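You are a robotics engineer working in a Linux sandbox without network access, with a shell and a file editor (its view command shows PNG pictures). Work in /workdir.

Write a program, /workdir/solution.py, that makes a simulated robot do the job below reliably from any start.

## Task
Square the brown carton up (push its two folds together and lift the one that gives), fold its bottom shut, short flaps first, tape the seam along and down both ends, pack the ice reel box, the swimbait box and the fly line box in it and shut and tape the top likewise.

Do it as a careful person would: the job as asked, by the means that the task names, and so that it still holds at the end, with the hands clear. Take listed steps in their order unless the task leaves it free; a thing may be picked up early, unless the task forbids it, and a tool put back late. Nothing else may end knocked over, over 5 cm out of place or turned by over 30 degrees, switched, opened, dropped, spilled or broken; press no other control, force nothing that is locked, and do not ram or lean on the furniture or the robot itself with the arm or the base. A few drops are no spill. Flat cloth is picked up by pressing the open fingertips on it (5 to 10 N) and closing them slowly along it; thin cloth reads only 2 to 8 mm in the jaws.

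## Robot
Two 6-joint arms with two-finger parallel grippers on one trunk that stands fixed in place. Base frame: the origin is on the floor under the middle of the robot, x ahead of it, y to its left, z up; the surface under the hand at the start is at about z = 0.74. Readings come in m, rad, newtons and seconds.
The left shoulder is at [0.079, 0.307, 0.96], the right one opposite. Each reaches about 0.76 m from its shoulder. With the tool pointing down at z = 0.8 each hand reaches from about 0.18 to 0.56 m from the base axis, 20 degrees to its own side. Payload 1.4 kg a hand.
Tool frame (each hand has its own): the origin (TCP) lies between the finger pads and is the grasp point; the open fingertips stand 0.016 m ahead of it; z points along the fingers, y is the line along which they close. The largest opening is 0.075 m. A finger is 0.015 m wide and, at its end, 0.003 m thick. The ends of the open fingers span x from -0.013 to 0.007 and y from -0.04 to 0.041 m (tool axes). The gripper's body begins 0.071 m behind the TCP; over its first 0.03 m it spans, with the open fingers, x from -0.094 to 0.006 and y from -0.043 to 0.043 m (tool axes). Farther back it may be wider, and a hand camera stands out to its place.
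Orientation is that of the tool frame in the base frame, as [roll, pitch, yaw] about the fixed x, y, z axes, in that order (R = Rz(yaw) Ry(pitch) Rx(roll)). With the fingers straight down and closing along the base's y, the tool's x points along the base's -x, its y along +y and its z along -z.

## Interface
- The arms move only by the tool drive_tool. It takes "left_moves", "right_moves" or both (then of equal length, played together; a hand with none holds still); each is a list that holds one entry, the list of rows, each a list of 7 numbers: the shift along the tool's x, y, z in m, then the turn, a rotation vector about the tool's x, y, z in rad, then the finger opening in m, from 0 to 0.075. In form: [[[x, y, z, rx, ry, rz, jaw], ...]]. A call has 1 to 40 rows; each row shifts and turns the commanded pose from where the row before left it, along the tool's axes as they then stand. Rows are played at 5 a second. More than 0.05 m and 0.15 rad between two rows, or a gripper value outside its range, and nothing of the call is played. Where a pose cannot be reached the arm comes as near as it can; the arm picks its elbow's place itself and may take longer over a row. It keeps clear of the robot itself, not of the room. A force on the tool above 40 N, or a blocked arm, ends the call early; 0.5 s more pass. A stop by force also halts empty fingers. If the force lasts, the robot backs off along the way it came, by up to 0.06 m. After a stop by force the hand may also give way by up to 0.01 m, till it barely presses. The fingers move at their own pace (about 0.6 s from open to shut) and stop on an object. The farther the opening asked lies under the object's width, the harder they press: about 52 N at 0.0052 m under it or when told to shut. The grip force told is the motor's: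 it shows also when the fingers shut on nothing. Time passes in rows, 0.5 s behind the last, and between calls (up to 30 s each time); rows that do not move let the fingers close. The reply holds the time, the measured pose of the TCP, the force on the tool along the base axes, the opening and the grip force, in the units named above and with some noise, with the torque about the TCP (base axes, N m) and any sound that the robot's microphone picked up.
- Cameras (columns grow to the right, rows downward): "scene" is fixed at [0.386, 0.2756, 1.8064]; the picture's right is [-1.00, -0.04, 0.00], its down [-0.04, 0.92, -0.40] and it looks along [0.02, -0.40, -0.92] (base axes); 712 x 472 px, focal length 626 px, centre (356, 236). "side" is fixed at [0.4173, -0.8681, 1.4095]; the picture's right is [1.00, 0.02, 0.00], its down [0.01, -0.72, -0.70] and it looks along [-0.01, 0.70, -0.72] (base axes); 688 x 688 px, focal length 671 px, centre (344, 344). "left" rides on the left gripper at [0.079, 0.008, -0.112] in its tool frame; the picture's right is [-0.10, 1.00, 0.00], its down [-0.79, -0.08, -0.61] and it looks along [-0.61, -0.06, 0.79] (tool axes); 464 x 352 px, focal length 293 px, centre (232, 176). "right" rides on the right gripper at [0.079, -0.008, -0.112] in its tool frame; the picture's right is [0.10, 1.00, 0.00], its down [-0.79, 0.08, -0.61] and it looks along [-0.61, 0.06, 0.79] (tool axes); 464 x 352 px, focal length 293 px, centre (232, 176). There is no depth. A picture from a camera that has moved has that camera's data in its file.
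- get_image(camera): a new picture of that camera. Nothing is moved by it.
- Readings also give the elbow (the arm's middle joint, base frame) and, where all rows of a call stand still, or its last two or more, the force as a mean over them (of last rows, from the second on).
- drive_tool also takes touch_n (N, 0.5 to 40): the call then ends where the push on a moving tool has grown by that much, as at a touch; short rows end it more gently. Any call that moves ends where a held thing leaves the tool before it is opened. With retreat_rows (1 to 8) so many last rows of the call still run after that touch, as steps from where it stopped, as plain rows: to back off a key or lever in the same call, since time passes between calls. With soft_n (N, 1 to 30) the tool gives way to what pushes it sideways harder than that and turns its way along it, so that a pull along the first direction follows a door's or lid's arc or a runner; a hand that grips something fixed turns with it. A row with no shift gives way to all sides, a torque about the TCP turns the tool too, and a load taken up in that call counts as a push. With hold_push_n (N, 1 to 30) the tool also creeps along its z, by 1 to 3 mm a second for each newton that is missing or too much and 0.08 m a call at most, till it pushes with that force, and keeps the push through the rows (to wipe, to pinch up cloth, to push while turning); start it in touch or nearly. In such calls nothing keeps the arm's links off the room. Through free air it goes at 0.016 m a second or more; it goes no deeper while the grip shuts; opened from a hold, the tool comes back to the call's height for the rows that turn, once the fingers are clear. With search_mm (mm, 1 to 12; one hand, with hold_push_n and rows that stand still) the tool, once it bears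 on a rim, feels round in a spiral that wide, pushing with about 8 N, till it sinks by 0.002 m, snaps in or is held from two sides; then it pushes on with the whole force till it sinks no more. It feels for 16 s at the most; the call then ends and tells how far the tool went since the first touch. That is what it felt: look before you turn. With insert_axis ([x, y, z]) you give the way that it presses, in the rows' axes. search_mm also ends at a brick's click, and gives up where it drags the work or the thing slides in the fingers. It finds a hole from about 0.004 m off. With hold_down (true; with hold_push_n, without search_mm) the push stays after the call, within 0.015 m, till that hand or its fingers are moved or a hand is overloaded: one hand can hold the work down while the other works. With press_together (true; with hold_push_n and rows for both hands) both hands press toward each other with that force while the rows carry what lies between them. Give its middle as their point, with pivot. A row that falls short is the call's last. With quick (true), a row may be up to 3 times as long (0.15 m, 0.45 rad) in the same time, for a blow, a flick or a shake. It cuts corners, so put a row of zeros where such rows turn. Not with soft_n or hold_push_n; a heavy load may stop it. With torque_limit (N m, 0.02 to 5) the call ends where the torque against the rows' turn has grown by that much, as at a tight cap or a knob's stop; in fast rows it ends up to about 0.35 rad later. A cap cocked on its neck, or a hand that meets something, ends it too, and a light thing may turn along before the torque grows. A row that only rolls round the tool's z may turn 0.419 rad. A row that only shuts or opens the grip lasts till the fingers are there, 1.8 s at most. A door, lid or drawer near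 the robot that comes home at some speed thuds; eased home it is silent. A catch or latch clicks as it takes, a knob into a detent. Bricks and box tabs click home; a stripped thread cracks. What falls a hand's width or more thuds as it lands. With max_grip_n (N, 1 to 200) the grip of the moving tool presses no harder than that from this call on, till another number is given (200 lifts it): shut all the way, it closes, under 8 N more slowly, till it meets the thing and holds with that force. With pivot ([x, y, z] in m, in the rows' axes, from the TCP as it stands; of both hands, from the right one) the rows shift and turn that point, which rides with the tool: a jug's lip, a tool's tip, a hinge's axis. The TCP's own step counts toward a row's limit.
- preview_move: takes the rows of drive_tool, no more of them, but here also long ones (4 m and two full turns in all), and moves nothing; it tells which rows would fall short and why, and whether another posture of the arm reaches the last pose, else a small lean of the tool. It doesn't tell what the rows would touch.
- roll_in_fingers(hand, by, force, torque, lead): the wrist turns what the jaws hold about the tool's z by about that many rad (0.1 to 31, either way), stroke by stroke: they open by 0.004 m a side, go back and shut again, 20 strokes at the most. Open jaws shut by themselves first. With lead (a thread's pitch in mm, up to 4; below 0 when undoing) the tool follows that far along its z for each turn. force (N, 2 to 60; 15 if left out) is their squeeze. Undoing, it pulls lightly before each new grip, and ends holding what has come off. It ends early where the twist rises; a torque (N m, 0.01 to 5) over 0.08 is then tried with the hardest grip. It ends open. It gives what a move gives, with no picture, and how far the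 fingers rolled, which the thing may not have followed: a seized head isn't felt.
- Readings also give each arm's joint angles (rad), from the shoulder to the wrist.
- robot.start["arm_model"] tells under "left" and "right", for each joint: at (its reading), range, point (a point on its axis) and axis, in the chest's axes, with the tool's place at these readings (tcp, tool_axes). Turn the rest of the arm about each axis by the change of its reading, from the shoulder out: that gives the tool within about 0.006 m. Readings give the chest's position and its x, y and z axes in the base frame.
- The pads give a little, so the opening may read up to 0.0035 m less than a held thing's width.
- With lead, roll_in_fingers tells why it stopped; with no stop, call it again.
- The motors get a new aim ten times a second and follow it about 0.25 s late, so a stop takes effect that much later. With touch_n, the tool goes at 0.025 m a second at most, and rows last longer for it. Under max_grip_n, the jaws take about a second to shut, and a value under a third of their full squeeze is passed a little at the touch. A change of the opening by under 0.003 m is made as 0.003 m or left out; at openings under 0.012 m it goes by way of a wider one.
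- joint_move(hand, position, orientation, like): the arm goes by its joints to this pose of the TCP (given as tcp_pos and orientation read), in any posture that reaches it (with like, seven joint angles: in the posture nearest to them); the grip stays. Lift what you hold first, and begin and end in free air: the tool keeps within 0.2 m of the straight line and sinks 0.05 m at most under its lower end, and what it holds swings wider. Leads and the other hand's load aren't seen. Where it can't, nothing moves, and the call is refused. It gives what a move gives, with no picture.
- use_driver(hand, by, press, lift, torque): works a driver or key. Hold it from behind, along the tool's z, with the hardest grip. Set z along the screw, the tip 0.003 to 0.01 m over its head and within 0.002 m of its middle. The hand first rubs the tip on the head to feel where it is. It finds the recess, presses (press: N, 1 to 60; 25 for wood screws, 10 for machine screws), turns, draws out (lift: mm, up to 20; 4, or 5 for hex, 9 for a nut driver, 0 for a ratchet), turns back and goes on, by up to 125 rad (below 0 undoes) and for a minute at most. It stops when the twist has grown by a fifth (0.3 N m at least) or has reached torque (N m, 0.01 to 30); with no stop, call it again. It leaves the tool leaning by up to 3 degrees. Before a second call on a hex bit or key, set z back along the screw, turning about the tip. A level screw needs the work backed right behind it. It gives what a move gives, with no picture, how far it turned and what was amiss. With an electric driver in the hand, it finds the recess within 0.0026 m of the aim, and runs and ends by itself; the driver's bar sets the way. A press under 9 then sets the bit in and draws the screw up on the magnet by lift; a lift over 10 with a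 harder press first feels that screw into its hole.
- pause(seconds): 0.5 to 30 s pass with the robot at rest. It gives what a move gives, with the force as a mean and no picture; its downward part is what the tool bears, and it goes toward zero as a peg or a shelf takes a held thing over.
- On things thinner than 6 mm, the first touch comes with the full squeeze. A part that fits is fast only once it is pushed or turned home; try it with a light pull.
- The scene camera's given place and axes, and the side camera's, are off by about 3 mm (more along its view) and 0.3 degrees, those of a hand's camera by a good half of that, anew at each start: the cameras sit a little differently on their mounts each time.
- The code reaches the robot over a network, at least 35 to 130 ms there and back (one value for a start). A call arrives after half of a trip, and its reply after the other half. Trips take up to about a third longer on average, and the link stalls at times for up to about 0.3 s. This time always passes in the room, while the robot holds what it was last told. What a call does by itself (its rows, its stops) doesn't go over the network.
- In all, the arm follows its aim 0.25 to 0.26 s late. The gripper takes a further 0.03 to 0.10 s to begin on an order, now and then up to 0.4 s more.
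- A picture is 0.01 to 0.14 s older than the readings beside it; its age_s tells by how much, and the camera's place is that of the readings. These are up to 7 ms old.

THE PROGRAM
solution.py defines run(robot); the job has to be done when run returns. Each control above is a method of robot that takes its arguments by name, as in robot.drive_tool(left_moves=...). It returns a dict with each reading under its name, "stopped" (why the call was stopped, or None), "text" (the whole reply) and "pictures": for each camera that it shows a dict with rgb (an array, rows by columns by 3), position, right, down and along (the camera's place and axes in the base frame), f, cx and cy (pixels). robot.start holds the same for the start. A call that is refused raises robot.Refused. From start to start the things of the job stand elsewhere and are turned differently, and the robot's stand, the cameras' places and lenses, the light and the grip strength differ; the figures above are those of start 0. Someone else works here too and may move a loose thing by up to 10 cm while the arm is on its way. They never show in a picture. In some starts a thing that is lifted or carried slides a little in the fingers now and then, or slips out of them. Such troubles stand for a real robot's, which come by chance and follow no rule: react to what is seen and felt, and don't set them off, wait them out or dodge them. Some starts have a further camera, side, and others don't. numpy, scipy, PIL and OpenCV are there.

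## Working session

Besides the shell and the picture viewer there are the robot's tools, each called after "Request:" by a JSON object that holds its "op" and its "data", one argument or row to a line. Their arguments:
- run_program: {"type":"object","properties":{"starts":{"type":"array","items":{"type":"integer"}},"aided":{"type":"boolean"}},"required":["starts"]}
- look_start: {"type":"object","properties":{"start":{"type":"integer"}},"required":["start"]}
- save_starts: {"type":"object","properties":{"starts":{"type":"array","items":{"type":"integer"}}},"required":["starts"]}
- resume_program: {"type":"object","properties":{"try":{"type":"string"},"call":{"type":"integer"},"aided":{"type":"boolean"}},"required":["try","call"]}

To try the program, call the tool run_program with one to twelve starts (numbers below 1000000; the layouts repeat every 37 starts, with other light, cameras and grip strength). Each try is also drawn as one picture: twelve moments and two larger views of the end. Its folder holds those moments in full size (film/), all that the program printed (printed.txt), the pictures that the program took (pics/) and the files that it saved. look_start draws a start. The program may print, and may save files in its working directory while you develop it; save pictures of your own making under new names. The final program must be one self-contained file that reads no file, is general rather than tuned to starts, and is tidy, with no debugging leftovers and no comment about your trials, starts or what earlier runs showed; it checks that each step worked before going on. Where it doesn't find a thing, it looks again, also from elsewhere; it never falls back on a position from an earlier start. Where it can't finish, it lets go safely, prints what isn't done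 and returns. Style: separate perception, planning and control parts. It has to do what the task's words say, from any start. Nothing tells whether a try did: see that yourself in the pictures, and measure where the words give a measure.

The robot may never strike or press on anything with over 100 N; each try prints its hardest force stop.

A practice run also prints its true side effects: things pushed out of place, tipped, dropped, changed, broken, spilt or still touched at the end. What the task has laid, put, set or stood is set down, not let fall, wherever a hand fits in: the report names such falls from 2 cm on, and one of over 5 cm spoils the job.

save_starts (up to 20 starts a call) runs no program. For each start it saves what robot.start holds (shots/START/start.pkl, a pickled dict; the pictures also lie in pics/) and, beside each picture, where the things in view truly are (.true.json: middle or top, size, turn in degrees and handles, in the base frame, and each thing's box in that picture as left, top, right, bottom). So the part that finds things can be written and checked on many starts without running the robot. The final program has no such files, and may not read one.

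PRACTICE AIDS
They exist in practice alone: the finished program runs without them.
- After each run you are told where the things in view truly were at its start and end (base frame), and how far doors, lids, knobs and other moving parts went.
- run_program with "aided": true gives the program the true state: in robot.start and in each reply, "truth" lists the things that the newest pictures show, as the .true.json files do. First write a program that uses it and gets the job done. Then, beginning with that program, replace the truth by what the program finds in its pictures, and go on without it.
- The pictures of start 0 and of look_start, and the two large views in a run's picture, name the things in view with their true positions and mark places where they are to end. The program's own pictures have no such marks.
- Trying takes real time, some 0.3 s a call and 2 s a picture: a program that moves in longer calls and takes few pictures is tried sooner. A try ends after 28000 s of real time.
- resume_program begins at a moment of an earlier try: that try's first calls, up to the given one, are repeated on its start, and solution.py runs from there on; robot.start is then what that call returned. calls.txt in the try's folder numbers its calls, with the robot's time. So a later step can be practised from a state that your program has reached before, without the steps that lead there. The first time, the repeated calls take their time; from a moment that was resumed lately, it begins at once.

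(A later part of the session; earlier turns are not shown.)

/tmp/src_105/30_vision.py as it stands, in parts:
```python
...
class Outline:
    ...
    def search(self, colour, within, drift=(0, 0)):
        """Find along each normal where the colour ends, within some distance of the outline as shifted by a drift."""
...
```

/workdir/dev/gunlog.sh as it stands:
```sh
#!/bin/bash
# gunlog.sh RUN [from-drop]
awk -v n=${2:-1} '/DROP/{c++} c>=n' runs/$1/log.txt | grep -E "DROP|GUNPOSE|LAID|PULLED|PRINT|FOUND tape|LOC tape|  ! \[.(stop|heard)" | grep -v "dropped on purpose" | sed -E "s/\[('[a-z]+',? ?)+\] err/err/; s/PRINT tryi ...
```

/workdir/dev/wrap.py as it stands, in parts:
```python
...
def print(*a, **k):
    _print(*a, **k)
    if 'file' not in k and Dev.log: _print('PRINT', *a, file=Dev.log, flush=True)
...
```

```bash
cd /workdir; bash dev/gunlog.sh 104_start1 1 150 | tail -30; grep -E "lay_gun|MOVED tape|fingers right" runs/104_start1/log.txt | tail -8 | sed -E 's/w8[0-9] b.*//' | cut -c1-200; cat runs/104_start1/printed.txt | tail -5
```

```text
[620 1092s] FOUND (0.524,-0.544,0.769,-105) err[ 2.7 -0.6 -5. ] -2.6d tilt4  over 0 pitch 0 [0.521, -0.543, 0.774] -102.0 4 [[0.523, -0.448, 0.779]] 
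[620 1092s] LAID (0.540,-0.560,0.789,-120) 0 0.94
[624 1098s] LOC (0.573,-0.588,0.769,-131) err[-3.2 -0.   0. ] +0.9d tilt0 
!! the is not where it was
[640 1119s] LOC (0.575,-0.588,0.769,-131) err[-0.5  0.4  0. ] +1.1d tilt0 (stale)
[644 1125s] LOC (0.574,-0.589,0.769,-131) err[-2. -1.  0.] +1.0d tilt0 
[651 1136s] LOC (0.478,-0.532,0.769,-132) err[-1.2 -0.   0. ] +1.4d tilt0 
[651 1136s] PULLED tape gun
[655 1139s] LOC (0.476,-0.532,0.769,-132) err[-3.2 -0.3  0. ] +0.8d tilt0 
[660 1151s]    ! ['heard: thud']
[662 1155s] DROP 4 17/18  0.0
[678 1174s] FOUND (0.701,-0.519,0.769,138) err[-2.6  0.7  0. ] +0.5d tilt0 (stale) over 0 pitch 0 [0.704, -0.52, 0.769] 138.0 0 [[0.785, -0.569, 0.769
[683 1186s] LOC (0.700,-0.520,0.769,137) err[-4.1  0.1  0. ] -0.7d tilt0 
[690 1197s] LOC (0.588,-0.518,0.769,138) err[-1.4  1.5  0. ] -0.1d tilt0 
[690 1197s] PULLED tape gun
[694 1203s] LOC (0.588,-0.518,0.769,139) err[-1.4  1.7  0. ] +0.7d tilt0 
[701 1213s] LOC (0.480,-0.487,0.769,138) err[-1.3 -0.1  0. ] +0.4d tilt0 
[701 1213s] PULLED tape gun
[705 1216s] LOC (0.477,-0.485,0.769,138) err[-3.8  1.8  0. ] +0.3d tilt0 
[716 1231s] LOC (0.471,-0.546,0.769,47) err[0.2 1.8 0. ] -0.1d tilt0 
[716 1231s] LAID (0.470,-0.545,0.769,46) 0 1.0
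[720 1233s] LOC (0.472,-0.546,0.769,47) err[0.8 2.4 0. ] -0.1d tilt0 
[743 1268s]    ! ['heard: rip, rip']
[747 1278s]    ! ['heard: rip, rip, rip, rip']
[753 1294s]    ! ['heard: rip, rip, rip, rip']
[761 1310s]    ! ['heard: rip, rip']
[762 1316s]    ! ['heard: snap']
[773 1338s] LOC (0.474,-0.547,0.769,47) err[0.6 2.2 0. ] +0.3d tilt0 
[773 1338s] LAID (0.472,-0.546,0.769,47) 0 1.0
PRINT end call 781 t=1351 real=1715 w87 b 90 90 90 90 t 1 0 0? 1 @0.474,-0.122,0.866 y130 t90
[712 1230s] fingers right 54.8mm 0.1N
[713 1231s] lay_gun:3123 | r[ 0.451 -0.59   0.817] e[-0. -1. -4.] 0.5d F[ 1. -1. -0.] g55 w87? b 90 89 48 45 t 1 0 1 0 @0.471,-0.122,0.866 y130 t90
[722 1236s] fingers right 21.9mm 50.7N
[766 1333s] lay_gun:3113>travel | r[ 0.456 -0.593  0.792] e[-2. -5. -5.] 2.3d F[-0.  1. -4.] g22 held[-1.  0. -2.] 
[767 1334s] lay_gun:3114 | r[ 0.456 -0.592  0.763] e[-2. -5. -5.] 2.3d F[-1.  0. -3.] g22 H51:table+0 held[-2.  1. -1.] w87? b 90 90? 90? 90 t 1 0? 0? 1 @0.474,-0.122,0.866 y130 t90
[768 1336s] lay_gun:3116 | r[ 0.456 -0.592  0.76 ] e[ 3. -1. -1.] 0.7d F[ 2. -2.  2.] g22 f7:gun0-2 w87? b 90 90? 90? 90 t 1 0? 0? 1 @0.474,-0.122,0.866 y130 t90
[769 1337s] fingers right 54.9mm 0.1N
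[770 1338s] lay_gun:3123 | r[ 0.454 -0.592  0.817] e[ 1. -1. -4.] 0.5d F[-0.  0. -1.] g55 w87? b 90 90? 90? 90 t 1 0? 0? 1 @0.474,-0.122,0.866 y130 t90
trying again: the tape gun is not where it was
trying again: dropped on purpose
trying again: the tape gun is not where it was
trying again: dropped on purpose
end call 781 t=1351 real=1715 w87 b 90 90 90 90 t 1 0 0? 1 @0.474,-0.122,0.866 y130 t90
```

```bash
cd /workdir; grep -h "GUNPOSE" runs/10[2-4]*/log.txt | python3 -c "
import sys,re,numpy as np,collections
C=collections.Counter()
for l in sys.stdin:
    if 'stale' in l: continue
    m=re.search(r'over (\S+) pitch (\S+) \[(.*?)\] (\S+) (\S+) \[\[(.*?)\]',l)
    if not m: continue
    c,h=np.array(eval(m[3])),np.array(eval(m[6]));C[(round(c[2],3),round(h[2],3),m[5],m[1],m[2])]+=1
for k,v in sorted(C.items()): print(k,v)
"; grep -h "MOVED tape" runs/*/log.txt | sed -E 's/.*-> \[[^,]*, [^,]*, ([0-9.]*)\] [^ ]* /\1 /' | sort | uniq -c | sort -rn | head -12
```

```text
(np.float64(0.767), np.float64(0.761), '176', '2', '4') 13
(np.float64(0.769), np.float64(0.769), '0', '0', '0') 13
(np.float64(0.773), np.float64(0.778), '4', '0', '0') 1
(np.float64(0.773), np.float64(0.779), '4', '0', '0') 1
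(np.float64(0.774), np.float64(0.779), '4', '0', '0') 2
(np.float64(0.774), np.float64(0.78), '5', '-1', '21') 1
(np.float64(0.774), np.float64(0.78), '5', '0', '0') 1
(np.float64(0.777), np.float64(0.787), '8', '0', '0') 1
(np.float64(0.781), np.float64(0.743), '90', '-1', '21') 1
(np.float64(0.789), np.float64(0.772), '90', '-1', '21') 17
(np.float64(0.79), np.float64(0.774), '90', '2', '4') 1
(np.float64(0.791), np.float64(0.777), '90', '2', '4') 1
(np.float64(0.791), np.float64(0.778), '90', '-1', '21') 1
(np.float64(0.817), np.float64(0.873), '90', '-1', '-47') 7
(np.float64(0.817), np.float64(0.873), '90', '2', '4') 1
(np.float64(0.827), np.float64(0.908), '90', '-1', '-47') 2
     84 0.769 0
     20 0.767 176
     18 0.789 90
     10 0.79 90
      9 0.791 90
      8 0.77 1
      7 0.767 175
      5 0.777 8
      5 0.767 174
      4 0.778 9
      4 0.771 2
      4 0.771 1
```

```bash
cd /workdir; sed -n 1,125p src/10_geometry.py | grep -A3 "^def " | grep -v '^--' | grep -E '^def|"""' | cut -c1-150; sed -n 1,60p src/25_clearance.py | grep -vE '^\s*$' | cut -c1-170; grep -n "TABLE_FRICTION =" -r src
```

```text
def vec(*values):
def unit(v):
def dot(a, b):
def cross(a, b):
def swung(first, second, angle):
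    """The direction that lies so far from the first toward the second, which is square to it."""
def heading(direction):
def rot(rotvec):
def rotvec_of(matrix):
def pose(position=(0, 0, 0), axes=np.eye(3)):
def upright(position, yaw):
def inverse(frame):
def apply(frame, points):
    """One point, or rows of points, carried from a frame (or from each of a stack) into its parent."""
def shifted(frame, by):
def turned(frame, rotvec, about):
def between(first, second, share):
def gap(first, second):
    """Distance and angle between two poses."""
def tool_axes(along, toward_camera):
    """Tool orientation with the fingers along one direction and the tool's x nearest to another."""
def placed(point, axes, at):
    """The pose with these axes that brings one of its own points to a place."""
def grid(*ranges):
    """All combinations of the values, as one flat array for each range."""
# ----------------------------------------------------------------------------------------------
# The robot's shape and its clearance. Arms are sets of balls, obstacles are blocks
# ----------------------------------------------------------------------------------------------
OPEN = 0.075
FINGER_BALLS = np.array(
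    [(x, 0.002, 0.012, 0.004) for x in (-0.009, 0.001)]
    + [(x, 0.003, -0.002, 0.005) for x in (-0.018, -0.008, 0.001)]
    + [(x, 0.005, -0.02, 0.007) for x in (-0.031, -0.016, -0.001)]
    + [(x, 0.008, -0.04, 0.009) for x in (-0.05, -0.027, -0.004)]
    + [(x, 0.011, -0.064, 0.012) for x in (-0.09, -0.062, -0.034, -0.006)])
PALM_BALLS = np.array(
    [(x, y, -0.083, 0.016) for x in (-0.082, -0.044, -0.008) for y in (-0.03, 0, 0.03)]
    + [(-0.044, 0, -0.11, 0.031), (-0.044, 0, -0.14, 0.031), (-0.085, 0, -0.11, 0.018)]
    + [(x, 0, -0.123, 0.009) for x in (0, 0.02, 0.04, 0.06)] + [(0.085, 0, -0.123, 0.018)])
LINK_RADII = vec(0.036, 0.036, 0.045, 0.04, 0.04, 0.04, 0.04, 0.05, 0.04, 0.04, 0.04, 0.05)
LIMB_ENDS = (15, 30, 39, 42, 47, 49, 55, 59)
FINGERS, PALM, LINKS, UPPER_LINK = slice(0, 30), slice(30, 47), slice(47, 59), slice(55, 59)
TABLE_BLOCK = Block(pose((0.6, 0, TABLE - 0.25)), (1.0, 2.4, 0.5))
TRUNK = [Block(pose((0, 0, 0.83)), (0.32, 0.88, 0.07)), Block(pose((-0.02, 0, 1.3)), (0.09, 0.09, 1.0))]
PLINTHS = [Block(pose(base - 0.06 * Z), (0.09, 0.09, 0.1)) for base in ARM_BASE.values()]
def with_radii(points, radii):
    return np.concatenate([points, np.broadcast_to(radii[:, None], points.shape[:-1] + (1,))], axis=-1)
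def moved_balls(frame, balls):
    return with_radii(apply(frame, balls[:, :3]), balls[:, 3])
def arm_balls(hand, tool, opening, load=None):
    """Fingers, palm, links and, last, what the hand carries."""
    finger = FINGER_BALLS + (0, opening / 2, 0, 0)
    joints, (shoulder, elbow, wrist, centre) = arm_posture(hand, tool)
    motor = centre + 0.035 * swung(Z, swung(X, Y, joints[..., 0]), joints[..., 1:4].sum(axis=-1) - np.pi / 2)
    links = [centre, motor] + [wrist + share * (elbow - wrist) for share in np.linspace(0, 1, 6)]
    links += [elbow + share * (shoulder - elbow) for share in (0.25, 0.5, 0.75, 1)]
    balls = [moved_balls(tool, np.vstack([finger, finger * (1, -1, 1, 1), PALM_BALLS])),
             with_radii(np.stack(links, axis=-2), LINK_RADII)]
    return np.concatenate(balls + ([] if load is None else [moved_balls(tool, load)]), axis=-2)
def clearance(balls, blocks):
    gaps = [(block.distance(balls[..., :3]) - balls[..., 3]).min(axis=-1) for block in blocks]
    return np.min(gaps, axis=0) if gaps else np.ones(balls.shape[:-2])
def spacing(first, second):
    """Smallest gap between two sets of balls."""
    a, b = first[..., :3], second[..., :3]
    squares = dot(a, a)[..., None] + dot(b, b)[..., None, :] - 2 * a @ np.swapaxes(b, -1, -2)
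    return (np.sqrt(np.abs(squares)) - first[..., 3, None] - second[..., None, :, 3]).min(axis=(-1, -2))
def own_room(balls):
    """How far an arm and its load stay from the robot's body and from the arm's own upper part."""
    outer = np.delete(balls, np.arange(LINKS.start, LINKS.stop), axis=-2)
    return np.min([clearance(balls, TRUNK) - 0.004, clearance(outer, PLINTHS) - 0.015,
                   spacing(outer, balls[..., UPPER_LINK, :]) - 0.02], axis=0)
src/43_plan_flat.py:8:TABLE_FRICTION = 0.38
```

```bash
cd /workdir && ls && ls src dev && wc -l src/*
```

```text
clean_100.py
clean_105.py
cov
dev
exp
old
pics
runs
shots
solution.py
src
start0
v
dev:
at.sh
body.py
boxmap.py
boxmap2.py
cal.py
cal1.py
cal2.py
cover.py
crop.py
dry.py
dry_extra.py
dryrun.py
ed.py
ends.py
fake.py
final.sh
find.py
fitarm.py
fits.py
flapreg.py
flaps.py
gunlog.sh
gunmap.py
gunway.py
handview.py
items.py
lab.py
last.sh
lay.pkl
layouts.py
leaf.pkl
leaf.py
lint.py
load.py
log.sh
maps.py
mk.sh
mont.py
nose.py
old44_turned.py
pack.py
plan.py
rect.py
refit.py
roll.py
scenes.py
st1.py
st10.py
st11.py
st12.py
st13.py
st14.py
st15.py
st16.py
st17.py
st18.py
st19.py
st2.py
st20.py
st21.py
st22.py
st23.py
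st24.py
st25.py
st26.py
st27.py
st28.py
st29.py
st3.py
st30.py
st4.py
st5.py
st6.py
st7.py
st8.py
st9.py
sum.py
sum2.py
t.py
table.pkl
tail.py
tapeview.py
tip.py
tip2.py
tip3.py
tip4.py
vis.py
wrap.py

src:
10_geometry.py
20_arm.py
22_shapes.py
25_clearance.py
30_vision.py
32_finding.py
40_scene.py
42_plan_looks.py
43_plan_flat.py
44_plan_flaps.py
45_plan_carry.py
46_plan_items.py
47_plan_gun.py
48_plan_tape.py
49_plan_places.py
60_rig.py
62_lookout.py
70_job.py
   125 src/10_geometry.py
    91 src/20_arm.py
   214 src/22_shapes.py
   119 src/25_clearance.py
   206 src/30_vision.py
   352 src/32_finding.py
   161 src/40_scene.py
    80 src/42_plan_looks.py
   119 src/43_plan_flat.py
   189 src/44_plan_flaps.py
   114 src/45_plan_carry.py
   192 src/46_plan_items.py
    99 src/47_plan_gun.py
   132 src/48_plan_tape.py
   130 src/49_plan_places.py
   190 src/60_rig.py
   223 src/62_lookout.py
   545 src/70_job.py
  3281 total
```

```bash
cd /workdir && bash dev/mk.sh && python3 dev/lint.py; cat dev/mk.sh; cat dev/tip.py; wc -l solution.py
```

```text
unused []
local unused sliding_ways {'_hand'}
3282 lines; >120: 0 >125: 0 max 120
dups []
#!/bin/bash
# mk.sh [KEY=value ...] : development build.  RESUME=runs/x/state_k.pkl STOP=n NO_SIDE=1 KEEP=1 EXTRA=file
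cd /workdir; RESUME=; STOP=99; NO_SIDE=0; KEEP=0; EXTRA=; SPLIT=; for a in "$@"; do eval "$a"; done
{ cat src/*.py; echo "RESUME='/workdir/$RESUME';STOP_BEFORE=$STOP;NO_SIDE=$NO_SIDE;KEEP_VIEWS=$KEEP;SPLIT='$SPLIT'"; cat dev/wrap.py $EXTRA; } > solution.py; python3 -c "import ast;ast.parse(open('solution.py').read())"
import re,sys,glob
for f in sorted(sum((glob.glob(f'/workdir/runs/{r}*/log.txt') for r in sys.argv[1:]),[])):
    L=open(f).read().split('\n');ro=[i for i,l in enumerate(L) if ' roll_on:' in l]
    for i in ro:
        m=re.search(r'true\[\s*(-?\d+)\.\s+(-?\d+)\.\s+(-?\d+)\.\]',L[i])
        if not m or int(m[1])<95: continue
        prev=next(l for l in L[i-1::-1] if ' begin_strip:' in l)
        st=lambda l:re.search(r'@(\S+) y(\S+) t(\S+)',l).groups()
        a,b=st(prev),st(L[i]);pa,pb=[[float(v) for v in s[0].split(',')] for s in (a,b)]
        nxt=next((l for l in L[i+1:] if ' roll_on:' in l),'');c=st(nxt) if nxt else None
        heard=lambda k:re.sub(r".*heard: |'\]|ip|,| ",'',L[k-1]) if 'heard' in L[k-1] else '-'
        j=next((k for k in ro if k>i),None)
        print(f[14:26],'bottom' if pa[2]>.83 else 'top   ','roller',m.groups(),'moved',[round(1000*(y-x)) for x,y in zip(pa,pb)],'tilt',b[2],'after',[round(1000*(float(y)-x)) for x,y in zip(pa,c[0].split(','))] if c else '',heard(i),heard(j) if j else '',re.search(r'\| l\[[^\]]*\]',prev)[0])
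3489 solution.py
```

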